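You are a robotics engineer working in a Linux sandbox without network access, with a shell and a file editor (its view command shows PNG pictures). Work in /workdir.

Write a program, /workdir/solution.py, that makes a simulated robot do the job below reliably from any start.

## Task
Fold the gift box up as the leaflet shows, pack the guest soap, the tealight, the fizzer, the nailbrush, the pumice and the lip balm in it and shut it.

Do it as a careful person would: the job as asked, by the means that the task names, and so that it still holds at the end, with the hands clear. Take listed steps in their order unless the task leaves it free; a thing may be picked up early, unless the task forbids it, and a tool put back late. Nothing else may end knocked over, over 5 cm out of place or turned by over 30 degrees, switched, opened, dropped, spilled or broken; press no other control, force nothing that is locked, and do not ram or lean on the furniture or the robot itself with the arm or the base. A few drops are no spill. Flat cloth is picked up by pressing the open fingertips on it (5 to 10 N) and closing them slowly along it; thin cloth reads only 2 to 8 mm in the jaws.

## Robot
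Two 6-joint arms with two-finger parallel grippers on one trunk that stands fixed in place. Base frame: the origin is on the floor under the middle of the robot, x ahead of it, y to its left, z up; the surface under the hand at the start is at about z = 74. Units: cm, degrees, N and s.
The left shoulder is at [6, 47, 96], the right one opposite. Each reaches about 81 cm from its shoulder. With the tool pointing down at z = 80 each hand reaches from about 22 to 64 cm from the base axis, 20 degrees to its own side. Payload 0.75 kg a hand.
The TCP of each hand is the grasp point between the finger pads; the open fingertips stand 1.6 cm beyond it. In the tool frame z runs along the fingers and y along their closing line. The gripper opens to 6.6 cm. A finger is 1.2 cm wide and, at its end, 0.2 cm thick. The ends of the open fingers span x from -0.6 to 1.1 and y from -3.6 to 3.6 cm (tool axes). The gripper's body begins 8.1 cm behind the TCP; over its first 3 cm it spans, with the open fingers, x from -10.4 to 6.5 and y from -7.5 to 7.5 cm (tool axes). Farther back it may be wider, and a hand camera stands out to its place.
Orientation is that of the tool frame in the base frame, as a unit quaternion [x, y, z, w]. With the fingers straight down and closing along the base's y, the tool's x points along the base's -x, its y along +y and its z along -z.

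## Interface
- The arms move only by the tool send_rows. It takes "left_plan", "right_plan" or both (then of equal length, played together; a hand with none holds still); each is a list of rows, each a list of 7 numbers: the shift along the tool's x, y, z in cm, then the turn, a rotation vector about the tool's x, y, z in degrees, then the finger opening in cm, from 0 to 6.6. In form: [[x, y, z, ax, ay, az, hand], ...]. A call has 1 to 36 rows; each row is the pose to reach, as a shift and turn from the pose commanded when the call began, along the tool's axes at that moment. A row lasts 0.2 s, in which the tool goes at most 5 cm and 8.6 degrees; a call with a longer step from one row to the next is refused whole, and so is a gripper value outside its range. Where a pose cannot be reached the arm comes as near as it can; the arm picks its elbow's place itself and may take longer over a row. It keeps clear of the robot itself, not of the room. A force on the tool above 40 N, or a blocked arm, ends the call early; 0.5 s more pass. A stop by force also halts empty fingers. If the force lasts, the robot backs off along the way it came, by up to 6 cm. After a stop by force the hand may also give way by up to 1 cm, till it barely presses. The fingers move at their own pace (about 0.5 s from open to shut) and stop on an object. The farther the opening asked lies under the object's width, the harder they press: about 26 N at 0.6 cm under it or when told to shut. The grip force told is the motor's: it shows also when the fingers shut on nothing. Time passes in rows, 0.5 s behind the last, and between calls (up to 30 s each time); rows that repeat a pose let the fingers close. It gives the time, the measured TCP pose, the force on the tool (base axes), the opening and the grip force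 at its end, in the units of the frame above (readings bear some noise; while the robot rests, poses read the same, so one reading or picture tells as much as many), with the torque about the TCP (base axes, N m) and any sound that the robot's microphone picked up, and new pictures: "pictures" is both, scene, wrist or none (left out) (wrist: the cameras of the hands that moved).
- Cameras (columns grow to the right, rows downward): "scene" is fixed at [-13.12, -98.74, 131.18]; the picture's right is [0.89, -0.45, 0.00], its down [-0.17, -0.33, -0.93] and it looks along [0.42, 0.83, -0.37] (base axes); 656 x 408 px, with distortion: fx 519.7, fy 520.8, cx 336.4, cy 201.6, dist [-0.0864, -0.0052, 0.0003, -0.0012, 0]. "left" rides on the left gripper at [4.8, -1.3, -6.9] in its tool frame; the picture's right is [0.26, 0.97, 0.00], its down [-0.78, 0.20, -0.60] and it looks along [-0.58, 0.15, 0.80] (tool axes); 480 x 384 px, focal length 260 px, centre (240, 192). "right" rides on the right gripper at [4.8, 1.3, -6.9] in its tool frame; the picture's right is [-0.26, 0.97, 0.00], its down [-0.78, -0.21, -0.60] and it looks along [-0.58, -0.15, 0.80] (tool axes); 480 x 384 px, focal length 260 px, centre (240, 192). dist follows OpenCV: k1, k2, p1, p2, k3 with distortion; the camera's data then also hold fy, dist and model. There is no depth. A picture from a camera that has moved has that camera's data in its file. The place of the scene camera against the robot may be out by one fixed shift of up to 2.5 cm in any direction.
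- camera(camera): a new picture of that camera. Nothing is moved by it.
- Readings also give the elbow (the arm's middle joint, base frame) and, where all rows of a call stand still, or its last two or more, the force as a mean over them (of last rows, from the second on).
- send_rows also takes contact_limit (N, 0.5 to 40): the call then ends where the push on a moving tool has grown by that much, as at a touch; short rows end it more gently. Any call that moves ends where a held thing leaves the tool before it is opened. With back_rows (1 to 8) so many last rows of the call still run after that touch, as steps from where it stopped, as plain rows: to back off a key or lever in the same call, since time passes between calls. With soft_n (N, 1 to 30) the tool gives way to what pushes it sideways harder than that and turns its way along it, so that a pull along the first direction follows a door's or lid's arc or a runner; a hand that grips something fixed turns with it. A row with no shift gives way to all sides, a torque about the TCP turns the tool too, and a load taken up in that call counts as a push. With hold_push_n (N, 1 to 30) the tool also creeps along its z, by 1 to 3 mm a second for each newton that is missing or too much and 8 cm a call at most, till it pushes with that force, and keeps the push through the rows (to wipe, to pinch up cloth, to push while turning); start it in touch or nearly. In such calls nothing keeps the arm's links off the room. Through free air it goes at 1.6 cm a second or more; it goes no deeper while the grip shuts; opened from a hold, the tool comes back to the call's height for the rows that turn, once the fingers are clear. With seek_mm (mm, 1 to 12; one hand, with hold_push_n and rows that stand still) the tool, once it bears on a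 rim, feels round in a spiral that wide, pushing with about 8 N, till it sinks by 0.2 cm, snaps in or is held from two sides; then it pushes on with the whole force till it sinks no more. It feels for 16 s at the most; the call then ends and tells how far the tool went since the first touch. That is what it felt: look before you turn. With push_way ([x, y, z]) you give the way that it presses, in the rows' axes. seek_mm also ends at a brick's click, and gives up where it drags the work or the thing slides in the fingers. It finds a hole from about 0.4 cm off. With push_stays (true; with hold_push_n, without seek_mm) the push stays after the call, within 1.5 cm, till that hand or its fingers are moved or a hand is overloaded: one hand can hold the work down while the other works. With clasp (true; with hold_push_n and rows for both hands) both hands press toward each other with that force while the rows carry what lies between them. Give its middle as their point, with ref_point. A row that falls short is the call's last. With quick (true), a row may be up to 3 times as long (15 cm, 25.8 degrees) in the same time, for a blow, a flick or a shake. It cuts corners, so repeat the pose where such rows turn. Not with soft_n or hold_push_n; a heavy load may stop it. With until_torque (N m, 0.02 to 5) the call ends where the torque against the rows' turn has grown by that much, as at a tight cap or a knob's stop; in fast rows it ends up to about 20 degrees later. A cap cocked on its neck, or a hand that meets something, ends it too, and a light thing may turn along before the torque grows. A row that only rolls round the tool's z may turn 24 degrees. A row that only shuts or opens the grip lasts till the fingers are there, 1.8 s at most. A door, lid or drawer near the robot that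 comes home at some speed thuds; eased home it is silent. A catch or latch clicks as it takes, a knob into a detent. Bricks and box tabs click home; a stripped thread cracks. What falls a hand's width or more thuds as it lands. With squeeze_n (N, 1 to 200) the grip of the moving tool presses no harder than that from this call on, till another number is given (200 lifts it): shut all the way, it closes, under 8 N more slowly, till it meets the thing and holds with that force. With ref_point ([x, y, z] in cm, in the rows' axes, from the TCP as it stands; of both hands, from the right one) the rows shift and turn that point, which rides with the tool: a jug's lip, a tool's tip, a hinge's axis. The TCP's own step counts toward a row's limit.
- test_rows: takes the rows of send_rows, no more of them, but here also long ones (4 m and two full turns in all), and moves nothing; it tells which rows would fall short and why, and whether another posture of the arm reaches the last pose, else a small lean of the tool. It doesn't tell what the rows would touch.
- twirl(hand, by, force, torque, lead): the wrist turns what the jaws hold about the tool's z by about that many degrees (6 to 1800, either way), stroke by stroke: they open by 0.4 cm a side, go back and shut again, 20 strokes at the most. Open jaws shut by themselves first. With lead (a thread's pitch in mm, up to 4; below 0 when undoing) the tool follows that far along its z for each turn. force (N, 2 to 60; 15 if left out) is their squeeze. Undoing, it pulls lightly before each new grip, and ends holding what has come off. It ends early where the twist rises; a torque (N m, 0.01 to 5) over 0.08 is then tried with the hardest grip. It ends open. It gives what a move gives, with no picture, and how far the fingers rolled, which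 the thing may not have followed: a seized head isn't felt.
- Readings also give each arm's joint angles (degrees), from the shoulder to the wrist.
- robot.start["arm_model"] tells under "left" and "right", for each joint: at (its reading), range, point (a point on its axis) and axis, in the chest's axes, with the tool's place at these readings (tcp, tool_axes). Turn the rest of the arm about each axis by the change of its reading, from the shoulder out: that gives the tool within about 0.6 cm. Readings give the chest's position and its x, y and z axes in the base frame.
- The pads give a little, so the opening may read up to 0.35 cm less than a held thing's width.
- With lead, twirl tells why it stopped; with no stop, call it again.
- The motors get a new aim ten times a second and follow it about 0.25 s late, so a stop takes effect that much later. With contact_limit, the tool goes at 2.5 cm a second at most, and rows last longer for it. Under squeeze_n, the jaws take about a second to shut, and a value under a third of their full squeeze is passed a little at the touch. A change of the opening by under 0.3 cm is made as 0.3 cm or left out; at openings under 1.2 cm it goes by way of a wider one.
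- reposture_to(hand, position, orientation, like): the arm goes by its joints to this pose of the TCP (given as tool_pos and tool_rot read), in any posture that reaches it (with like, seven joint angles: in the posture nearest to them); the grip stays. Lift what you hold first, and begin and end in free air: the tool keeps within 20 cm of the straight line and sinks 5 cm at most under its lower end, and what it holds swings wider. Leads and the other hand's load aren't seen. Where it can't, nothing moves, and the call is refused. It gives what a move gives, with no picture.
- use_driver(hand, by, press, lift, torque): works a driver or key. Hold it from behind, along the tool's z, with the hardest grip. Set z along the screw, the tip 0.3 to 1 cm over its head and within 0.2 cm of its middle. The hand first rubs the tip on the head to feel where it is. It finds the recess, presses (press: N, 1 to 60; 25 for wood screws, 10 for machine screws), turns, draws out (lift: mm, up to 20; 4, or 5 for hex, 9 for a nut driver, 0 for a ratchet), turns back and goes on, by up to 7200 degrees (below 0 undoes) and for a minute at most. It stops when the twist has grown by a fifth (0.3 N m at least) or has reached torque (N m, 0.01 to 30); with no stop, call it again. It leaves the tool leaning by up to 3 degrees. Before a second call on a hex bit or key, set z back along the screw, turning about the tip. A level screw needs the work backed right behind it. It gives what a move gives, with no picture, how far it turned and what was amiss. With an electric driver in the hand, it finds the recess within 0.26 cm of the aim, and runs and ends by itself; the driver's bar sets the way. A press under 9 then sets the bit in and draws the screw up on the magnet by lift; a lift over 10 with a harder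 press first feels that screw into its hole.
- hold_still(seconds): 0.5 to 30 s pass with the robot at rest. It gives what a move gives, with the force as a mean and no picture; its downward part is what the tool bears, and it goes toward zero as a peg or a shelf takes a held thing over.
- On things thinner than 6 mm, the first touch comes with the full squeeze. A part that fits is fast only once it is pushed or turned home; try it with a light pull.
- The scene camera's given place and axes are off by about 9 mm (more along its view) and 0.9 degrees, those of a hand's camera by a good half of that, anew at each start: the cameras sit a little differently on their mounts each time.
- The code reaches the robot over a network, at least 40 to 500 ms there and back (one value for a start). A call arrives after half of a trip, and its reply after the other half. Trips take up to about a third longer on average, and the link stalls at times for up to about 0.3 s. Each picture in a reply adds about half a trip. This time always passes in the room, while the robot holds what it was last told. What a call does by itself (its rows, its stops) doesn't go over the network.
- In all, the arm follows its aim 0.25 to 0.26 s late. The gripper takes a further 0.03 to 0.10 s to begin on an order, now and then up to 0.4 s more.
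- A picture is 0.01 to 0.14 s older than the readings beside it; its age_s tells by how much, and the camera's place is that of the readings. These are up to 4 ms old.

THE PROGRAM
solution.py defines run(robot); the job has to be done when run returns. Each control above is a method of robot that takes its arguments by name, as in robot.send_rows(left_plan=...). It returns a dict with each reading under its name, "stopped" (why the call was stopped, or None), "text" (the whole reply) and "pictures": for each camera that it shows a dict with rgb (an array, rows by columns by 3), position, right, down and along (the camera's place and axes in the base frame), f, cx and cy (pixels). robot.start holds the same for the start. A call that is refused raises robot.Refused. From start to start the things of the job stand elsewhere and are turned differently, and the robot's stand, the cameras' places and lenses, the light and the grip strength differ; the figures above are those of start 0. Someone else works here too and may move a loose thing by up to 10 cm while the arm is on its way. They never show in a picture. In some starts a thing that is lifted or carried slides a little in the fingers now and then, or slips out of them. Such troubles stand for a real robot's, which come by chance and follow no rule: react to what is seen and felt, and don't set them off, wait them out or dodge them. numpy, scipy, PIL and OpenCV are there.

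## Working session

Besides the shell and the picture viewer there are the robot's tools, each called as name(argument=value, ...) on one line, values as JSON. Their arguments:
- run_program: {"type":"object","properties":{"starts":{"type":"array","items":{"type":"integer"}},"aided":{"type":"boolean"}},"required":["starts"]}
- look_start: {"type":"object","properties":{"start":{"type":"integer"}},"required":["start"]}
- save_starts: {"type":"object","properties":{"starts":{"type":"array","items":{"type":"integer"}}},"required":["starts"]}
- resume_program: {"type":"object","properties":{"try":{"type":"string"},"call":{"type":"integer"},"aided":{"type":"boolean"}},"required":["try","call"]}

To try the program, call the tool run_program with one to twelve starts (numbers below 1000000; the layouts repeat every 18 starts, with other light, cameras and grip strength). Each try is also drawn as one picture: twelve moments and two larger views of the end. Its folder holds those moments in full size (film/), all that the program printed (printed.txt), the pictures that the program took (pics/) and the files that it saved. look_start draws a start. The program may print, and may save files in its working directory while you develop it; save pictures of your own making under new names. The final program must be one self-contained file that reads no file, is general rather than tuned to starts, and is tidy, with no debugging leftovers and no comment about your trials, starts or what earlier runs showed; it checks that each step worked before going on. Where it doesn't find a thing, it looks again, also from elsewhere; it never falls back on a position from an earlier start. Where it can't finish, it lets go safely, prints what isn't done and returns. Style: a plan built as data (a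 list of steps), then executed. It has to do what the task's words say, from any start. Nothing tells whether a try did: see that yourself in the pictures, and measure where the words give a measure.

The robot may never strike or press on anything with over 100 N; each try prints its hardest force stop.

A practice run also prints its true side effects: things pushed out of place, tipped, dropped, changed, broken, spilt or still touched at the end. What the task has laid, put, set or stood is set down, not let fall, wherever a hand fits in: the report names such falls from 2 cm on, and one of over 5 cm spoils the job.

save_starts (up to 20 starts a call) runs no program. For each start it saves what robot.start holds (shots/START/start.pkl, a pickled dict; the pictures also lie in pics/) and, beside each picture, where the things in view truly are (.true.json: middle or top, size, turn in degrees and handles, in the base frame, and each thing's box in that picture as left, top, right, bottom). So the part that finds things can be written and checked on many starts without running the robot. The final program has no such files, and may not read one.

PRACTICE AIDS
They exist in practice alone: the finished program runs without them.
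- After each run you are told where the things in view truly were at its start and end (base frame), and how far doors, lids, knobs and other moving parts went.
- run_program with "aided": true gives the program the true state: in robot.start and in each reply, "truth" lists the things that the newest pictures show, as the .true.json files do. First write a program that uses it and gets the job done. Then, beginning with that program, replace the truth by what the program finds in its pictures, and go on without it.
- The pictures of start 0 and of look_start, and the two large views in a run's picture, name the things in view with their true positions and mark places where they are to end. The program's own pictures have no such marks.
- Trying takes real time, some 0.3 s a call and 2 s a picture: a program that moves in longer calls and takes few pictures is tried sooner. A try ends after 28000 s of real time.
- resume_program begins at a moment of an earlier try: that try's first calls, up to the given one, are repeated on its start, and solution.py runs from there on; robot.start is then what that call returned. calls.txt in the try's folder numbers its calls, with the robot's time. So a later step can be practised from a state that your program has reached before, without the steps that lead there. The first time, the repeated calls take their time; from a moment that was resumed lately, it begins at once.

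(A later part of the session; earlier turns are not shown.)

```bash
cd /workdir && cat src/j_work.py src/l_plan.py
```

```text
# ---------------------------------------------------------------- moving among the things on the table

HOME = vec(25, -5, 90, 0, 80, 0)
MOST_FORCE = 38
UNCHARTED = vec(72, 0, 88), np.eye(3), vec(14, 40, 14)


class Bench:
    """Both hands at the box: what is known of the table, and the moves that all steps are made of."""

    def __init__(self, hands):
        self.hands = hands
        self.box = None
        self.doubts = dict.fromkeys(PANELS, 0.0)
        self.edge = 38.0
        self.leaflet = UNCHARTED
        self.wares = {}
        self.packed = {}
        self.holder = None
        self.depth = dict.fromkeys(hands.arms, 0.0)
        self.turned, self.tried = None, []

    def things(self, without=None):
        """What stands on the table beside the box, as blocks."""
        return [self.leaflet] + [WARES[name].block(place) for name, place in self.wares.items() if name != without]

    def blocks(self, spare=0.0):
        return [(middle, axes, half + spare) for middle, axes, half in self.box.blocks() + self.things()]

    # ------------------------------------------------------------ through free air

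    def leg(self, arm, begin, end, opening, blocks, want=1.5):
        """A course with some room between two postures, with the shoulder raised as far as it has to be, or None."""
        times = np.linspace(0, 1, 17)
        for lift in (0, 5, 12, 22, 32):
            course = begin + np.outer(times, end - begin) - np.outer(lift * np.sin(np.pi * times), (0, 1, 0, 0, 0, 0))
            tips, rots = map(np.array, zip(*map(arm.pose, course)))
            free = np.min([*room(tips, rots, opening, blocks), apart(tips, rots, opening, self.hands.other(arm))], 0)
            if np.all(free > np.minimum(want, np.minimum(free[0] + 4 * times, free[-1] + 4 - 4 * times)) - 0.05):
                return course

    def route(self, arm, q, opening, spare, want=1.5):
        """Rows that take an arm through free air to these readings, or None; the fingers move in the middle of the way."""
        blocks = self.blocks(spare)

        def ways_out(joints, gap):
            """Courses that lead from a posture into freer air."""
            yield [joints[None]]
            tip, rot = arm.pose(joints)
            for way in (6 * UP, -7 * rot[:, 2], 6 * UP - 8 * rot[:, 2], 14 * UP, 16 * UP - 12 * rot[:, 2],
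                        vec(6, 0, 12), vec(8, -8 * arm.sign, 8), vec(-5, -8 * arm.sign, 14)):
                there, margin = arm.reach(tip + way, rot)
                first = self.leg(arm, joints, there, gap, blocks, want) if margin > 0 else None
                if first is not None:
                    yield [first]
                    second = self.leg(arm, there, np.append(HOME[:5], there[5]), gap, blocks)
                    if second is not None:
                        yield [first, second]

        ends = [], []
        for options in zip_longest(ways_out(arm.aim, arm.opening), ways_out(q, opening)):
            for side, option in enumerate(options):
                if option is None:
                    continue
                ends[side].append(option)
                for out, back in product(*([option] if k == side else ends[k] for k in (0, 1))):
                    middle = self.leg(arm, out[-1][-1], back[-1][-1], max(opening, arm.opening), blocks)
                    if middle is not None:
                        parts = ([(course, arm.opening) for course in out] + [(middle, opening)]
                                 + [(course[::-1], opening) for course in back[::-1]])
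                        return [row for course, gap in parts if len(course) > 1
                                for row in self.hands.follow(arm, course, gap)]
        return self.route(arm, q, opening, spare, want - 0.7) if want > 0.5 else None

    def play(self, plans, rest=0, **options):
        if not self.hands.play(plans, rest, **options):
            raise Failed(self.hands.reply["stopped"] or "a hand fell short of its path")

    def travel(self, arm, q, opening, spare=0.0, picture=False):
        """Take an arm to these readings; the other one makes way unless it holds the box."""
        if self.holder and self.holder[0] is arm:
            self.let_go()
        self.hands.anchor(arm)
        rows, other = self.route(arm, q, opening, spare), self.hands.other(arm)
        if rows is None and not self.holder:
            self.hands.anchor(other)
            self.play({other: self.route(other, np.append(HOME[:5], other.aim[5]), other.opening, spare)})
            rows = self.route(arm, q, opening, spare)
        if rows is None:
            raise Failed("the %s hand finds no free way" % arm.name)
        self.play({arm: rows}, 2 * picture, pictures="wrist" if picture else None)

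    def park(self, arm):
        if np.abs(arm.aim - HOME)[:5].max() > 1:
            self.travel(arm, np.append(HOME[:5], arm.aim[5]), arm.opening)

    def withdraw(self, arm):
        """Open the fingers on what they hold and lift the hand out, the way that has the most room."""
        wanted = min(arm.gap + 1, WIDE_OPEN) if self.packed else WIDE_OPEN
        opening = max(arm.opening, wanted if arm.gap > 0.12 else 0)
        tip, rot = arm.pose()
        options = [(sum(min(room(tip + share * way, rot, opening, self.blocks())) for share in (0.3, 0.6, 1)), k, way)
                   for k, way in enumerate((6 * UP, -6 * rot[:, 2], 4 * UP - 3 * rot[:, 2], *(4 * UP + 3 * np.cross(UP, w)
                                            for w in (rot[:, 0], -rot[:, 0], rot[:, 1], -rot[:, 1]))))
                   if arm.reach(tip + way, rot)[1] > 0]
        arm.steady = False
        if options and min(room(tip, rot, opening, self.blocks())) < 3:
            self.hands.move(arm, [(tip, rot, opening)] * 3 + [(tip + max(options)[2], rot)], 5, squeeze_n=200)

    def recover(self):
        """Bring both hands into free air, the holding one last."""
        arms = sorted(self.hands.arms, key=lambda arm: arm.steady)
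        self.holder, self.depth = None, dict.fromkeys(arms, 0.0)
        for move, arm in product((self.withdraw, self.park), arms):
            with suppress(Failed, self.hands.robot.Refused):
                move(arm)

    # ------------------------------------------------------------ keeping the box in sight

    def expect(self, angles, doubt):
        self.box = self.box.bent(angles)
        self.doubts |= dict.fromkeys(angles, doubt)

    def glance(self, arm, search=False):
        """Follow the box in the picture that an arm's camera has now. Says whether it fits."""
        view = self.hands.view(arm)
        box, doubts, share = track(view, self.box, self.doubts, 0.7)
        if share < 0.5 and search:
            place = match_box(view.card_map(), self.box, view.camera[0], 13, 45)
            box, doubts, share = track(view, self.box.at(place), self.doubts, 1.2)
        if share >= 0.5:
            self.box, self.doubts = box, {name: doubt and max(doubt, 2.0) for name, doubt in doubts.items()}
        return share >= 0.5

    def look(self, *panels, busy=None):
        """Look at the box, from elsewhere if need be, till it is made out and the angles of some panels are known."""
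        arms = [arm for arm in self.hands.arms if arm is not busy and not arm.steady]
        used = []
        for _ in range(4):
            targets = np.concatenate([self.box.corners(name) for name in ("base", *panels)])
            options = []
            for arm in arms:
                q, eyes, seen = vantages(arm, self.hands.other(arm), targets, self.blocks(), (25, 32, 39))
                worth = seen.mean(1) - 0.002 * np.abs(q - arm.aim).max(1)
                for name in panels:
                    sight = self.box.on(name, PANELS[name].length) - eyes
                    worth += 15 * np.abs(sight @ self.box.frame(name)[1][:, 0]) / np.sum(sight ** 2, 1) / len(panels)
                for eye in used:
                    worth -= np.exp(-np.linalg.norm(eyes - eye, axis=1) / 10)
                options += [(worth.max(), arm, q[worth.argmax()], eyes[worth.argmax()])] if len(q) else []
            if not options:
                break
            _, arm, q, eye = max(options, key=lambda option: option[0])
            used.append(eye)
            self.travel(arm, q, WIDE_OPEN, picture=True)
            if self.glance(arm, search=True) and all(self.doubts[name] < 5 for name in panels):
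                return
        raise Failed("the box is not made out")

    def arrive(self, arm, stroke, turn_of_hand):
        """Take a hand to the start of a stroke, and make sure that the box still lies where it did."""
        planned = self.box.place
        self.enter(arm, stroke, turn_of_hand, picture=True)
        if not self.glance(arm):
            self.look()
            self.check_place(planned)
            if not self.holder:
                self.park(self.hands.other(arm))
            self.enter(arm, stroke, turn_of_hand)
        self.check_place(planned)

    def check_place(self, planned):
        if np.linalg.norm(wrap(self.box.place - planned) / (1.5, 1.5, 8)) > 1:
            raise Failed("the box has moved")

    def scout(self, arm, targets, count, ranges):
        """Views from which an arm's camera covers some points of the table."""
        q, _, seen = vantages(arm, self.hands.other(arm), targets, self.blocks(), ranges)
        wanted = np.ones(len(targets))
        for _ in range(min(count, len(q))):
            k = (seen @ wanted / len(targets) - 0.0006 * np.abs(q - arm.aim).max(1)).argmax()
            self.travel(arm, q[k], WIDE_OPEN, picture=True)
            wanted[seen[k]] *= 0.2
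            seen[np.abs(q - q[k]).max(1) < 25] = False
            yield self.hands.view(arm)

    # ------------------------------------------------------------ in touch

    def aim(self, arm, stroke, turn_of_hand, touch):
        tip, rot = stroke.pose(touch, turn_of_hand)
        return *arm.pressing(tip + self.depth[arm] * UP, rot, touch.force), touch.opening

    def run(self, arm, stroke, turn_of_hand, touches, speed=5.0, rest=1, **options):
        """Play touches of a stroke, while the holding hand leans against their level push."""
        plans = {arm: []}
        for touch in touches:
            rows = self.hands.line(arm, [self.aim(arm, stroke, turn_of_hand, touch)], speed, (plans[arm] or [None])[-1])
            plans[arm] += rows
            if self.holder and self.holder[0] is not arm:
                other, hold, held = self.holder
                press = hold.touches[-1]
                press = press._replace(force=press.force - touch.force * (0.6, 0.6, 0))
                begin = plans[other][-1][0] if plans.setdefault(other, []) else other.aim
                end = other.reach(*self.aim(other, hold, held, press)[:2])[0]
                plans[other] += [(begin + (end - begin) * (k + 1) / len(rows), other.opening) for k in range(len(rows))]
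        self.play({mover: rows for mover, rows in plans.items()
                   if mover is arm or max(np.abs(q - mover.aim).max() for q, _ in rows) > 0.15}, rest, **options)

    def miss(self, arm, stroke, touch):
        """How far the fingertip is from where a touch wants it."""
        tip, rot = arm.pose()
        return tip - self.depth[arm] * UP - stroke.pose(touch, touch.pitch.T @ rot)[0]

    def steps_to(self, arm, stroke, turn_of_hand, touch):
        """Touches that lead to one in steps so short that the robot is not stopped if the fingertip cannot follow."""
        shares = np.linspace(0, 1, 11)
        for _ in range(4):
            step = self.aim(arm, stroke, turn_of_hand, touch)[0] - arm.goal[0]
            forces = np.outer(shares, np.linalg.solve(arm.softness(), step)) - arm.force
            share = shares[np.linalg.norm(forces, axis=1) < MOST_FORCE].max(initial=0)
            if share:
                yield touch._replace(point=touch.point - (1 - share) * step)
            if share in (0, 1):
                return

    def drive(self, arm, stroke, turn_of_hand, touches):
        """Play touches one by one and adapt the push so that the fingertip keeps up."""
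        extra = 0.0
        for k, touch in enumerate(touches + touches[-1:] * 7):
            for part in self.steps_to(arm, stroke, turn_of_hand, touch.harder(extra)):
                self.run(arm, stroke, turn_of_hand, [part], 6.0, 0)
            way = unit(touch.force)
            lag = -self.miss(arm, stroke, touch) @ way
            extra = np.clip(extra + 0.6 * lag / (way @ arm.softness() @ way), -0.7 * np.linalg.norm(touch.force), 14)
            if k >= len(touches) - 1 and lag < 0.25:
                break

    def run_both(self, workers, pairs):
        """Play pairs of touches with both arms, each with its stroke and its hand's turn."""
        plans = {arm: [(arm.aim, 0)] for arm, _, _ in workers}
        for pair in pairs:
            for (arm, stroke, turn_of_hand), touch in zip(workers, pair):
                end = arm.reach(*self.aim(arm, stroke, turn_of_hand, touch)[:2])[0]
                plans[arm] += [(q, 0) for q in np.linspace(plans[arm][-1][0], end, 4)[1:]]
        self.play(plans, 1)

    def enter(self, arm, stroke, turn_of_hand, **options):
        first = stroke.touches[0]
        self.travel(arm, arm.reach(*stroke.pose(first, turn_of_hand))[0], first.opening, **options)

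    def let_go(self):
        """The holding hand leaves the box."""
        if self.holder:
            arm, hold, turn_of_hand = self.holder
            self.park(self.hands.other(arm))
            arm.steady, self.holder = False, None
            self.run(arm, hold, turn_of_hand, [hold.touches[-2], hold.touches[-3], hold.touches[1]], 8, 0)
        self.depth = dict.fromkeys(self.hands.arms, 0.0)

    # ------------------------------------------------------------ bringing the box to where the hands can work

    def can_go(self, place):
        """Whether the box stays on the table and off the other things, at a place and on its way there."""
        rim = (edge_points(self.box, np.arange(0, len(EDGE_POINTS), 4))[0] - self.box.point(0, 0))
        step = vec(*(place - self.box.place)[:2], wrap(place[2] - self.box.place[2]))
        gaps = [distance(rim @ rot_z(share * step[2]).T + self.box.point(0, 0) + share * step * (1, 1, 0),
                         self.things()).min() for share in np.linspace(0, 1, 7)]
        return place[0] > self.edge + 6.5 and min(gaps) >= min(gaps[0], 1.0)

    def ferry(self, place):
        """The best worth, arm, stroke and turn of the hand with which the box is taken to a place."""
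        sides = [side for side in ("right side", "left side") if self.box.angles[side] > 75]
        options = [(0.0, None, None, None)]
        for arm, stroke in product(self.hands.arms, [carrying(self.box, side, place) for side in sides]
                                   or [sliding(self.box, place)]):
            turns, worth = rank(arm, stroke, self.things())
            options += [(worth[0], arm, stroke, turns[0])] if len(turns) else []
        return max(options, key=lambda option: option[0])

    def station(self, worth_at, liked):
        """A place that the box can be taken to, near a liked one, that is worth more than the present one, or None.
        The liked one is given for a lid toward the robot's right."""
        here, flat = self.box.place, max(self.box.angles["right side"], self.box.angles["left side"]) <= 75
        places = np.array(list(product(np.arange(34, 52, 1.5), np.arange(-15, 16, 2.5), np.arange(140, 221, 10.0))))
        costs = np.linalg.norm((places - liked) / (2, 5, 12), axis=1)
        if cos(here[2]) > 0:
            places = places * (1, -1, -1) + (0, 0, 180)
        if flat:
            costs[np.abs(wrap(places[:, 2] - here[2])) > np.abs(wrap(places[:, 2] - here[2])).min()] = np.inf
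            places[:, 2] = here[2]
        costs += 0.3 * np.linalg.norm(wrap(places - here) / (2, 5, 12), axis=1)
        costs[np.linalg.norm(wrap(places - here) / (1, 1, 5), axis=1) < 1] = np.inf
        best, tried = (worth_at(self.box) + 0.03, None), 0
        while best[0] < 0.33 and tried < 40 and np.isfinite(costs.min()):
            place = places[costs.argmin()]
            costs[costs.argmin()] = np.inf
            if self.can_go(place):
                tried += 1
                worth = worth_at(self.box.at(place))
                if worth > best[0] and self.ferry(place)[0] > 0.1:
                    best = worth, place
                costs += (0.8 if worth < 0.1 else 0.2) * np.exp(-np.sum((wrap(places - place) / (2, 5, 12)) ** 2, 1))
        return best[1]

    def shift(self, place):
        _, arm, stroke, turn_of_hand = self.ferry(place)
        self.park(self.hands.other(arm))
        self.arrive(arm, stroke, turn_of_hand)
        touches = stroke.touches[1:]
        self.run(arm, stroke, turn_of_hand, touches[:1], 8, 1)
        self.run(arm, stroke, turn_of_hand, touches[1:2], 8, 0)
        self.run(arm, stroke, turn_of_hand, touches[2:3], 3, 3)
        begin = arm.pose()[0]
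        try:
            self.run(arm, stroke, turn_of_hand, touches[3:-2], 4, 2)
        finally:
            done = np.linalg.norm(arm.pose()[0] - begin) / (np.linalg.norm(touches[-3].point - touches[2].point) + 1e-6)
            self.box = self.box.at(place if done > 0.8 else self.box.place + done * wrap(place - self.box.place))
        self.run(arm, stroke, turn_of_hand, touches[-2:-1], 3, 2)
        self.run(arm, stroke, turn_of_hand, touches[-1:], 8, 0)
        self.look()

    def settle(self, worth_at, liked):
        """Leave the box where it is if the place is worth enough, else take it to a better one."""
        self.let_go()
        for enough in (0.25, 0.15, 0.1):
            place = None if worth_at(self.box) >= enough else self.station(worth_at, liked)
            if place is None:
                return
            self.shift(place)

    def prepare(self, make, liked):
        """Bring the box to where the stroke and a hold that make gives can be done, put the hold on and bring the
        working hand to its start. Gives that arm and its turn, which is unlike those that failed at this step."""
        @cache
        def shared(box):
            work, holds = make(box)
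            if work is None:
                return 0, None
            fresh = np.ones(len(work.turns), bool)
            for failed in self.tried:
                fresh &= np.einsum("nij,ij->n", work.turns, rot_z(box.place[2]) @ failed) < 1 + 2 * cos(12)
            work = work._replace(turns=work.turns[fresh])
            holds = [hold for hold in holds if hold.touches[-1].point[0] > self.edge + 1]
            return *cast(self.hands.arms, work, holds, self.things()), work

        self.settle(lambda box: shared(box)[0], liked)
        if shared(self.box)[1] is None:
            self.tried = []
            raise Failed("no way is found for the hands")
        _, arm, turn_of_hand, held, hold, work = shared(self.box)
        other = self.hands.other(arm)
        self.turned = rot_z(-self.box.place[2]) @ turn_of_hand
        self.park(arm)
        self.arrive(other, hold, held)
        shift = self.box.point(0, 0) - hold.touches[0].box.point(0, 0)
        hold = hold._replace(touches=[touch._replace(point=touch.point + shift) for touch in hold.touches])
        self.run(other, hold, held, hold.touches[1:2] * 2 + hold.touches[-3:-2], 10)
        self.run(other, hold, held, hold.touches[-2:], 3)
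        self.holder, other.steady, other.drag = (other, hold, held), True, np.zeros(6)
        self.run(other, hold, held, hold.touches[-1:], rest=0)
        self.arrive(arm, work, turn_of_hand)
        return arm, turn_of_hand


# ---------------------------------------------------------------- the plan

class Step(NamedTuple):
    what: str
    action: Callable
    arguments: tuple = ()


MIDDLE = 40, 0, 180
SIDE = Fold(0, 1.2, ((3, 0), (6, 0)), 168, 88)
WING = Fold(-0.8, 1.5, ((3, 17), (3, 14), (0, 13)), 168, 89)
FLAP = Fold(0, 1.5, ((0, 15), (0, 13.5)), 118, 58)
SLOTS = {"guest soap": (-4.6, 3.0, 90), "tealight": (0.9, -2.4, 0), "fizzer": (5.3, -2.4, 0),
         "nailbrush": (0.0, 3.0, 90), "pumice": (4.7, 3.0, 90), "lip balm": (-4.3, -3.0, 0)}


def make_plan(box):
    """The steps of the job. Each fold names the place of the box at which the arms reach it best."""
    near, far = ("right", "left") if cos(box.place[2]) < 0 else ("left", "right")
    return [
        Step("fold up the near side", fold_up, (near + " side", SIDE, (42, 0, 180))),
        Step("fold up the far side", fold_up, (far + " side", SIDE, (37, 0, 180))),
        *(Step("turn in the %s front ear" % side, turn_in, (side + " front ear", MIDDLE)) for side in (far, near)),
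        Step("roll the front wall over and lock it", lock_front, (MIDDLE,)),
        *(Step("turn in the %s back ear" % side, turn_in, (side + " back ear", MIDDLE)) for side in (far, near)),
        Step("fold the far wing of the lid", fold_up, (far + " wing", WING, (40, 8, 170))),
        Step("fold the flap of the lid", fold_up, ("flap", FLAP, (40, 8, 175))),
        Step("fold the near wing of the lid", fold_up, (near + " wing", WING, (40, 10, 188))),
        Step("raise the back wall", raise_back, (near + " wing", MIDDLE)),
        *(Step("pack the " + name, pack, (name, slot)) for name, slot in SLOTS.items()),
        Step("shut the lid", shut_lid, (MIDDLE,))]


def attempt(bench, step, tries=6):
    """Do a step; after a trouble get the hands clear, look again and go on from what is seen."""
    bench.tried = []
    for count in range(tries):
        bench.turned = None
        try:
            if count and bench.box:
                bench.look(*(name for name, doubt in bench.doubts.items() if doubt > 5))
            step.action(bench, *step.arguments)
            return True
        except (Failed, bench.hands.robot.Refused) as trouble:
            print("Trying to %s: %s." % (step.what, trouble))
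            bench.tried += [] if bench.turned is None else [bench.turned]
            bench.recover()
    return False


def finish(bench):
    bench.let_go()
    for arm in bench.hands.arms:
        bench.park(arm)


def run(robot):
    bench = Bench(Hands(robot))
    if not attempt(bench, Step("find the box and the things", chart_table)):
        print("Nothing is done: the box was not found.")
        return
    plan = make_plan(bench.box)
    while plan and attempt(bench, plan[0]):
        plan.pop(0)
    attempt(bench, Step("take the hands clear", finish), 1)
    print("Not done: %s." % "; ".join(step.what for step in plan) if plan else "The box is folded, packed and shut.")
```

```bash
cd /workdir && cat src/a_geom.py src/b_arm.py src/c_hands.py src/d_box.py
```

```text
"""Fold the gift box, pack six things in it and shut it.

The flat blank serves to calibrate both arms and their cameras. From then on a model of the box is fitted to the
hand cameras' pictures after each move. One hand holds the card down while a finger of the other bends each crease
so far that it springs back to about square. The steps are listed in make_plan.
"""
from contextlib import suppress
from functools import cache, cached_property
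from itertools import product, zip_longest
from typing import Callable, NamedTuple

import numpy as np
import cv2
from scipy.ndimage import map_coordinates, median_filter
from scipy.spatial.distance import cdist
from scipy.spatial.transform import Rotation

TABLE = 74.0
UP = np.array([0.0, 0.0, 1.0])


class Failed(Exception):
    """A step could not be done."""


# ---------------------------------------------------------------- geometry

def vec(*parts):
    return np.array(parts, float)


def unit(v):
    v = np.asarray(v, float)
    return v / np.linalg.norm(v)


def cos(angle):
    return np.cos(np.radians(angle))


def sin(angle):
    return np.sin(np.radians(angle))


def heading(v):
    return float(np.degrees(np.arctan2(v[1], v[0])))


def wrap(angle):
    return (angle + 180.0) % 360.0 - 180.0


def rot_x(a):
    c, s = cos(a), sin(a)
    return np.array([[1, 0, 0], [0, c, -s], [0, s, c]])


def rot_y(a):
    c, s = cos(a), sin(a)
    return np.array([[c, 0, s], [0, 1, 0], [-s, 0, c]])


def rot_z(a):
    c, s = cos(a), sin(a)
    return np.array([[c, -s, 0], [s, c, 0], [0, 0, 1]])


def turn(v):
    """The matrix of a rotation vector in degrees."""
    x, y, z = v
    angle = (x * x + y * y + z * z) ** 0.5
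    if angle < 1e-9:
        return np.eye(3)
    k = np.array([[0, -z, y], [z, 0, -x], [-y, x, 0]]) / angle
    return np.eye(3) + sin(angle) * k + (1 - cos(angle)) * (k @ k)


def turn_vector(rot):
    return Rotation.from_matrix(rot).as_rotvec(degrees=True)


def tool_axes(along, back):
    """The tool's axes from the way its fingers point and the side that its camera is on."""
    z = unit(along)
    x = unit(back - z * (back @ z))
    return np.column_stack([x, np.cross(z, x), z])


def leaning(azimuth, lean, roll):
    """Fingers that point down but for a lean toward an azimuth; at no roll the camera is under them."""
    return rot_z(azimuth) @ rot_y(180 - lean) @ rot_z(roll)


def solve(residuals, guess, mean, spread, noise, reach, rounds=3):
    """Gauss-Newton with a prior, in which residuals beyond reach count less. Gives values and covariance."""
    x = np.array(guess, float)
    for _ in range(rounds):
        r = residuals(x)
        jac = np.column_stack([(residuals(x + step) - r) / 1e-3 for step in np.diag(spread * 1e-3)])
        weight = 1 / (1 + (r / reach) ** 2) / noise ** 2
        normal = jac.T @ (jac * weight[:, None]) + np.eye(len(x))
        x = x - spread * np.linalg.solve(normal, jac.T @ (weight * r) + (x - mean) / spread)
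    return x, np.linalg.inv(normal) * np.outer(spread, spread)


# ---------------------------------------------------------------- the arms

UPPER_ARM = vec(6, 0, 30)
FOREARM = 30.0
WRIST_TO_TCP = 20.0
TIP = vec(0.4, 0, 1.6)
WIDE_OPEN = 6.6
JOINT_RANGE = np.array([[-170, 170], [-100, 68], [19, 172], [-168, 168], [10, 120], [-168, 168]])
JOINT_FRICTION = vec(0.27, 0.74, 0.48, 0.25, 0.13, 0.35)
JOINT_SAG = vec(0, 1.6, 0.53, 0.48, 0.3, 0)
JOINT_GIVE = vec(0.85, 0.25, 0.15, 0.5, 0.25, 1.0)
# Joint offsets, shift and tilt of the shoulder, shift and turn of the camera on its mount.
CALIBRATION_SPREAD = vec(1.5, 1.5, 1.5, 4, 3, 4, 0.8, 0.8, 0.8, 0.5, 0.5, 0.5, 0.5, 0.6, 0.4, 0.4, 0.4)


class Arm:
    """An arm's kinematics, its calibration and what it was last told. Poses are those of the fingertips."""

    def __init__(self, name, reply):
        self.name = name
        self.sign = 1 if name == "right" else -1
        self.shoulder = vec(6, -47 * self.sign, 96)
        self.calibration = np.zeros(len(CALIBRATION_SPREAD))
        self.opening = WIDE_OPEN
        self.steady = False
        self.read(reply)
        self.take_up()

    def read(self, reply):
        self.joints = np.array(reply[self.name + "_joint angles"], float)[[0, 1, 3, 4, 5, 6]]
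        self.gap = float(reply[self.name + "_opening"])
        self.force = np.array(reply[self.name + "_wrist_force"], float)

    def take_up(self):
        """Go on from the readings, where the command is not known."""
        self.aim = self.joints.copy()
        self.drag = np.zeros(6)
        self.command = self.nominal(self.joints - self.sag(self.joints))[:2]
        self.known = False

    def nominal(self, q):
        """TCP, tool axes, elbow and wrist of the ideal arm."""
        upper = rot_z(self.sign * q[0]) @ rot_y(q[1])
        elbow = self.shoulder + upper @ UPPER_ARM
        fore = upper @ rot_y(q[2])
        wrist = elbow + FOREARM * fore[:, 2]
        rot = fore @ rot_z(self.sign * q[3]) @ rot_y(q[4]) @ rot_z(self.sign * q[5])
        return wrist + WRIST_TO_TCP * rot[:, 2], rot, elbow, wrist

    def pose(self, q=None, calibration=None):
        """Where the fingertips truly are at these readings."""
        c = self.calibration if calibration is None else calibration
        tcp, rot, _, _ = self.nominal((self.joints if q is None else q) + c[:6])
        tilt = turn((c[9], c[10], 0))
        return self.shoulder + c[6:9] + tilt @ (tcp + rot @ TIP - self.shoulder), tilt @ rot

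    @property
    def goal(self):
        return self.pose(self.aim)

    def mount(self, calibration=None):
        """The camera's place and axes, from the fingertips."""
        c = self.calibration if calibration is None else calibration
        s = self.sign
        axes = np.array([[-0.2565 * s, -0.775, -0.5775], [0.9665, -0.2058 * s, -0.1531 * s], [0, -0.5975, 0.8019]])
        return vec(4.8, 1.3 * s, -6.9) - TIP + c[11:14], turn(c[14:17]) @ axes

    def camera(self, q, calibration=None):
        tip, rot = self.pose(q, calibration)
        place, axes = self.mount(calibration)
        return tip + rot @ place, rot @ axes

    def reach(self, tips, rots):
        """The readings at which the fingertips have these poses, and how far inside its range each lies."""
        c = self.calibration
        tilt = turn((c[9], c[10], 0))
        rots = tilt.T @ np.asarray(rots)
        wrist = (np.asarray(tips) - self.shoulder - c[6:9]) @ tilt - rots @ (TIP + WRIST_TO_TCP * UP)
        upper = np.linalg.norm(UPPER_ARM)
        crank = np.arctan2(UPPER_ARM[0], UPPER_ARM[2])
        stretch = (np.sum(wrist ** 2, -1) - upper ** 2 - FOREARM ** 2) / (2 * upper * FOREARM)
        bend = np.arccos(np.clip(stretch, -1, 1))
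        azimuth = np.arctan2(wrist[..., 1], wrist[..., 0])
        rise = (np.arctan2(np.hypot(wrist[..., 0], wrist[..., 1]), wrist[..., 2])
                - np.arctan2(FOREARM * np.sin(bend), upper + FOREARM * np.cos(bend)))
        ca, sa, cp, sp = np.cos(azimuth), np.sin(azimuth), np.cos(rise + bend), np.sin(rise + bend)
        fore = np.stack([np.stack([ca * cp, sa * cp, -sp], -1), np.stack([-sa, ca, 0 * ca], -1),
                         np.stack([ca * sp, sa * sp, cp], -1)], -2)
        m = fore @ rots
        q = np.degrees(np.stack([self.sign * azimuth, rise - crank, bend + crank,
                                 self.sign * np.arctan2(m[..., 1, 2], m[..., 0, 2]),
                                 np.arccos(np.clip(m[..., 2, 2], -1, 1)),
                                 self.sign * np.arctan2(m[..., 2, 1], -m[..., 2, 0])], -1)) - c[:6]
        margin = np.minimum(q - JOINT_RANGE[:, 0], JOINT_RANGE[:, 1] - q).min(-1)
        return q, margin - 100 * np.maximum(stretch - 1, 0)

    def sag(self, q):
        """How far the weight of the arm turns each joint past its command."""
        _, rot, elbow, wrist = self.nominal(q)
        base = rot_z(self.sign * q[0])
        fore = base @ rot_y(q[1] + q[2])
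        hand = 9 * rot[:, 2]

        def moment(axis, lever):
            return lever[0] * axis[1] - lever[1] * axis[0]

        beyond_elbow = 1.3 * (wrist - elbow) + 0.9 * hand
        return JOINT_SAG * vec(0, moment(base[:, 1], 2.1 * (elbow - self.shoulder) + beyond_elbow) / 100,
                               moment(base[:, 1], beyond_elbow) / 50,
                               self.sign * moment(fore[:, 2], hand) / 9,
                               moment((fore @ rot_z(self.sign * q[3]))[:, 1], hand) / 9, 0)

    def pressing(self, tip, rot, force):
        """The pose to aim at so that the soft arm bears on what it touches here with this force."""
        q = self.reach(tip, rot)[0]
        return self.pose(q + self.give(q) @ force)

    def give(self, q):
        """How far each joint yields to a newton along each axis at the fingertips."""
        levers = np.array([self.pose(q + step)[0] for step in 0.01 * np.eye(6)]) - self.pose(q)[0]
        return JOINT_GIVE[:, None] * levers / np.radians(0.01) / 100

    def softness(self):
        """How far the fingertips now yield to a newton along each axis."""
        return np.column_stack([self.pose(self.joints + step)[0] - self.pose()[0] for step in self.give(self.joints).T])

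    def order(self, q):
        """Aim at these readings: the command makes up for sag and for friction the way each joint turns."""
        if not self.steady:
            self.drag = np.clip(self.drag + (q - self.aim) / (0.3 * JOINT_FRICTION), -1, 1)
        self.aim = q
        self.command = self.nominal(q - self.sag(q) + JOINT_FRICTION * self.drag)[:2]
        return self.command


HAND_CORNERS = np.array([(x, y, z) for x, y in ((-10.8, 2.5), (-10.8, -2.5), (6.1, 2.5), (6.1, -2.5), (-2, 7.5), (2, 7.5),
                                                (-2, -7.5), (2, -7.5)) for z in (-9.7, -13)] + [(0, 3.5, 0), (0, -3.5, 0)])


def between(a, b, count):
    """Poses from just after a up to b, along a straight line."""
    spin = turn_vector(a[1].T @ b[1])
    return [(a[0] + (b[0] - a[0]) * t, a[1] @ turn(spin * t)) for t in np.arange(1, count + 1) / count]


class Hands:
    """Plays paths of both arms as rows and keeps the last reply."""

    def __init__(self, robot):
        self.robot = robot
        self.reply = robot.start
        self.clicks = 0
        self.left, self.right = self.arms = [Arm(name, robot.start) for name in ("left", "right")]

    def other(self, arm):
        return self.left if arm is self.right else self.right

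    def take(self, reply):
        self.reply = reply
        self.clicks += reply["text"].count("click")
        for arm in self.arms:
            arm.read(reply)

    def anchor(self, arm):
        """Make the arm's command known by giving it outright; where that is refused, it waits for freer air."""
        if arm.known:
            return
        tcp, rot = arm.order(arm.aim)
        like = np.insert(arm.aim, 2, 0)
        with suppress(self.robot.Refused):
            self.take(self.robot.reposture_to(hand=arm.name, position=tcp.tolist(), like=like.tolist(),
                                              orientation=Rotation.from_matrix(rot).as_quat().tolist()))
            arm.known = True

    def line(self, arm, poses, speed, start=None):
        """Rows (readings, opening) through poses (tip, axes[, opening]) at a speed in cm a second."""
        rows = []
        last, opening = (arm.goal, arm.opening) if start is None else (arm.pose(start[0]), start[1])
        for pose in poses:
            count = int(np.ceil(max(np.linalg.norm(pose[0] - last[0]) / min(0.2 * speed, 2.5),
                                    np.linalg.norm(turn_vector(last[1].T @ pose[1])) / 5, 1) - 1e-6))
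            steps = between(last, pose, count)
            q, margin = arm.reach([s[0] for s in steps], [s[1] for s in steps])
            if margin.min() < -4:
                raise Failed("the %s arm can't reach %s" % (arm.name, np.round(pose[0], 1)))
            openings = np.linspace(opening, pose[2] if len(pose) > 2 else opening, count + 1)[1:]
            rows += zip(q, openings)
            last, opening = pose, openings[-1]
        return rows

    def swing(self, arm, q, opening, above=TABLE + 7):
        """Rows that take the joints evenly to these readings, with the shoulder raised to stay above a height."""
        begin = arm.aim

        def lowest(joints):
            tip, rot = arm.pose(joints)
            return tip[2] + (HAND_CORNERS @ rot[2]).min()

        def course(t, lift):
            return begin + (q - begin) * t - vec(0, lift * np.sin(np.pi * t), 0, 0, 0, 0)

        times = np.linspace(0, 1, 9)
        above = min(above, lowest(begin), lowest(q)) - 0.1
        lift = next((k for k in range(0, 30, 2) if all(lowest(course(t, k)) > above for t in times)), 30)
        poses = [arm.nominal(course(t, lift))[:2] for t in times]
        pace = max(max(np.linalg.norm(b[0] - a[0]) / 4.5, np.linalg.norm(turn_vector(a[1].T @ b[1])) / 13)
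                   for a, b in zip(poses, poses[1:]))
        count = int(np.ceil(max(8 * pace, np.abs(q - begin).max() / 14, 1)))
        return [(course(t, lift), opening) for t in np.arange(1, count + 1) / count]

    def follow(self, arm, course, opening):
        """Rows along a course of joint readings, as few as the pace allows."""
        poses = [arm.nominal(q)[:2] for q in course]
        pace = max(max(np.linalg.norm(b[0] - a[0]) / 4.5, np.linalg.norm(turn_vector(a[1].T @ b[1])) / 13)
                   for a, b in zip(poses, poses[1:]))
        count = int(np.ceil(max((len(course) - 1) * pace, np.abs(course[-1] - course[0]).max() / 14, 1)))
        times, known = np.arange(1, count + 1) / count, np.linspace(0, 1, len(course))
        return [(np.array([np.interp(t, known, joint) for joint in np.transpose(course)]), opening) for t in times]

    def play(self, plans, rest=0, **options):
        """Play the rows of one or both arms together; rest adds still rows. Says whether all were played."""
        plans = {arm: rows for arm, rows in plans.items() if rows}
        if not plans:
            return True
        length = max(map(len, plans.values())) + rest
        plans = {arm: rows + rows[-1:] * (length - len(rows)) for arm, rows in plans.items()}
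        pictures = options.pop("pictures", None)
        for first in range(0, length, 36):
            call = dict(options)
            if pictures and first + 36 >= length:
                call["pictures"] = pictures
            for arm, rows in plans.items():
                last = tcp, rot = arm.command
                call[arm.name + "_plan"] = plan = []
                for q, opening in rows[first:first + 36]:
                    now = arm.order(q)
                    if (np.linalg.norm(now[0] - last[0]) > 4.9
                            or np.linalg.norm(turn_vector(last[1].T @ now[1])) > 8.4):
                        call["quick"] = True
                    plan.append([*map(float, rot.T @ (now[0] - tcp)), *map(float, turn_vector(rot.T @ now[1])),
                                 float(np.clip(opening, 0, WIDE_OPEN))])
                    last, arm.opening = now, opening
            self.take(self.robot.send_rows(**call))
            if self.reply["stopped"] or "out of reach" in self.reply["text"]:
                for arm in self.arms if self.reply["stopped"] else plans:
                    arm.take_up()
                return False
        return True

    def move(self, arm, poses, speed=8.0, **options):
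        return self.play({arm: self.line(arm, poses, speed)}, **options)

    def view(self, arm):
        """What the arm's camera sees now."""
        picture = self.reply.get("pictures", {}).get(arm.name)
        if picture is None:
            picture = self.robot.camera(camera=arm.name)["pictures"][arm.name]
        return View(picture, arm)



# ---------------------------------------------------------------- the box

CARD = 0.3


class Panel:
    """A piece of the flat blank in the box's own axes, x across the box and y toward the lid.
    The first two corners are the ends of the crease that joins it to its parent."""

    def __init__(self, parent, *corners):
        self.parent = parent
        self.corners = np.array([(x, y, CARD / 2) for x, y in corners])
        self.crease = self.corners[:2].mean(0)
        along = np.abs(unit(self.corners[1] - self.corners[0]))
        out = unit((self.corners[2] - self.crease) * (1 - along))
        self.axes = np.column_stack([out, along, UP])
        self.length, self.half, _ = ((self.corners - self.crease) @ self.axes).max(0)

    def edges(self):
        """The ends of each edge and the way out of the panel there."""
        for a, b in zip(self.corners, np.roll(self.corners, -1, 0)):
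            normal = unit(np.cross(b - a, UP))
            yield a, b, normal * np.sign(normal @ (a - self.corners.mean(0)))


def whole(parent, *corners):
    """A panel across the box's middle, from its corners on one side."""
    first, *others = corners
    return Panel(parent, (-first[0], first[1]), *corners, *((-x, y) for x, y in reversed(others)))


def pair(name, parent, *corners):
    """A panel on each side of the box, from its corners on the right."""
    return {side + " " + name: Panel(parent.replace("its", side), *((sign * x, y) for x, y in corners))
            for side, sign in (("right", 1), ("left", -1))}


PANELS = {"base": whole(None, (9.15, -7.4), (9.15, 7.42)),
          "front wall": whole("base", (9.15, -7.4), (9.15, -12.11)),
          "wall top": whole("front wall", (8.82, -12.11), (8.8, -12.77)),
          "inner wall": whole("wall top", (8.8, -12.77), (8.64, -17.4)),
          **pair("tab", "inner wall", (3.4, -17.4), (6.4, -17.4), (6.4, -17.7), (3.4, -17.7)),
          **pair("side", "base", (9.15, -7.07), (9.15, 7.07), (13.89, 7.07), (13.89, -7.07)),
          **pair("front ear", "its side", (9.35, -7.07), (13.7, -7.07), (13.7, -11), (12.8, -12.99), (9.35, -12.99)),
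          **pair("back ear", "its side", (9.35, 7.07), (13.7, 7.07), (13.7, 10.4), (12.7, 12.35), (9.35, 12.35)),
          "back wall": whole("base", (9.15, 7.42), (9.15, 12.11)),
          "lid": whole("back wall", (8.72, 12.11), (8.72, 25.9)),
          **pair("wing", "lid", (8.72, 12.4), (8.72, 25.22), (12.62, 23.62), (12.62, 16.85), (11.65, 15.03),
                 (10.68, 13.72), (9.6, 12.87)),
          "flap": whole("lid", (8.2, 25.9), (7.12, 29.8))}


def family(panel):
    """A panel and all that hang on it."""
    return [panel] + [name for child in PANELS if PANELS[child].parent == panel for name in family(child)]


def rolled(wall, fold):
    """The angles of the front's three creases, when its inner half is folded so far over."""
    top = min(max(fold / 2, fold - 14), 90)
    return {"front wall": wall, "wall top": top, "inner wall": fold - top}


class Box:
    """Where the box lies (x, y and turn) and how far each crease is bent."""

    def __init__(self, place, angles=None):
        self.place = np.array(place, float)
        self.angles = dict.fromkeys(PANELS, 0.0) | (angles or {})
        self.carried = {"base": (vec(place[0], place[1], TABLE), rot_z(place[2]))}

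    def bent(self, angles):
        return Box(self.place, self.angles | angles)

    def at(self, place):
        return Box(place, self.angles)

    def point(self, x, y, z=0.0):
        return self.carried["base"][0] + self.way(x, y, z)

    def way(self, x, y, z=0.0):
        return self.carried["base"][1] @ (x, y, z)

    def carry(self, name):
        """The shift and turn that take a panel's points on the flat blank to where they are now."""
        if name not in self.carried:
            panel = PANELS[name]
            shift, rot = self.carry(panel.parent)
            bend = turn(self.angles[name] * vec(panel.axes[1, 0], -panel.axes[0, 0], 0))
            self.carried[name] = shift + rot @ (panel.crease - bend @ panel.crease), rot @ bend
        return self.carried[name]

    def frame(self, name):
        """The middle of a panel's crease, and its axes: out from the crease, along it, and off its inner face."""
        shift, rot = self.carry(name)
        return shift + rot @ PANELS[name].crease, rot @ PANELS[name].axes

    def on(self, name, out, along=0.0, off=0.0):
        crease, axes = self.frame(name)
        return crease + axes @ (out, along, off)

    def corners(self, name):
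        shift, rot = self.carry(name)
        return shift + PANELS[name].corners @ rot.T

    def blocks(self, without=()):
        """The panels as blocks: middle, axes and half size."""
        return [(self.on(name, panel.length / 2), self.frame(name)[1], vec(panel.length / 2, panel.half, CARD / 2))
                for name, panel in PANELS.items() if name not in without and "tab" not in name]


# ---------------------------------------------------------------- the hands' shape and what is in their way

ROBOT_BODY = [(vec(0, 0, 76), np.eye(3), vec(19.7, 70, 9)), (vec(0, 0, 100), np.eye(3), vec(12, 35, 40))]


def finger_points(opening):
    """Points on the edges of the fingers, from the middle of the fingertips, and the room that each wants."""
    points = [(x, side * (opening / 2 + y), -d, 0.09 * d - 0.12)
              for side in (1, -1) for d in (0, 0.6, 1.2, 1.9, 2.7, 3.6, 4.6, 5.7, 7)
              for x in (-0.47 - 0.35 * d, 0.47 + 0.21 * d) for y in (0, min(0.26 + 0.41 * d, 2.2))]
    return np.array(points)


def hand_balls(opening):
    """Balls that fill the hand: middle and radius. The first eight are the fingers."""
    fingers = [(-0.07 * d, side * (opening / 2 + 0.6 * r), -d, r) for d, r in ((1, 0.8), (3, 1.4), (5.5, 2), (8, 2.2))
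               for side in (1, -1)]
    rail = [(-0.4, y, -11.2, 2.3) for y in (-5.6, -2.8, 0, 2.8, 5.6)]
    return np.array(fingers + rail + [(-8.4, 0, -11, 3), (-4.5, 0, -12.5, 2.5), (4.4, 0, -9.3, 2.6),
                                      (0, 0, -14.5, 3.7), (0, 0, -18, 3.5), (0, 0, -21.6, 3.5)])


def placed(shape, tips, rots):
    """A shape's points at one or many poses of the fingertips."""
    return np.asarray(tips)[..., None, :] + shape[:, :3] @ np.swapaxes(rots, -1, -2)


def distance(points, blocks):
    """How far each point is from the nearest block."""
    flat = points.reshape(-1, 3)
    nearest = np.full(len(flat), np.inf)
    for middle, axes, half in blocks:
        x, y, z = np.abs(axes.T @ flat.T - (middle @ axes)[:, None]) - half[:, None]
        outside = np.sqrt(np.maximum(x, 0) ** 2 + np.maximum(y, 0) ** 2 + np.maximum(z, 0) ** 2)
        nearest = np.minimum(nearest, outside + np.minimum(np.maximum(np.maximum(x, y), z), 0))
    return nearest.reshape(points.shape[:-1])


def room(tips, rots, opening, blocks, for_fingers=None):
    """The room that the hand has at each pose: that of its fingers beyond what they want, and that of its body."""
    fingers, body = finger_points(opening), hand_balls(opening)[8:]
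    points, balls = placed(fingers, tips, rots), placed(body, tips, rots)
    fine = np.minimum(distance(points, blocks if for_fingers is None else for_fingers), points[..., 2] - TABLE)
    rough = np.minimum(distance(balls, blocks + ROBOT_BODY), balls[..., 2] - TABLE)
    return (fine - fingers[:, 3]).min(-1), (rough - body[:, 3]).min(-1)


def arm_balls(arm):
    """Balls that fill an arm's hand and forearm as it stands."""
    shape = hand_balls(arm.opening)
    forearm = np.linspace(*arm.nominal(arm.joints)[2:], 9)
    return np.vstack([np.column_stack([placed(shape, *arm.pose()), shape[:, 3]]),
                      np.column_stack([forearm, np.full(len(forearm), 3.2)])])


def apart(tips, rots, opening, other):
    """The gap between a hand at each pose and the other arm as it stands."""
    mine, theirs = hand_balls(opening), arm_balls(other)
    gaps = cdist(placed(mine, tips, rots).reshape(-1, 3), theirs[:, :3]) - theirs[:, 3]
    return (gaps.min(1).reshape(len(tips), -1) - mine[:, 3]).min(1)
```

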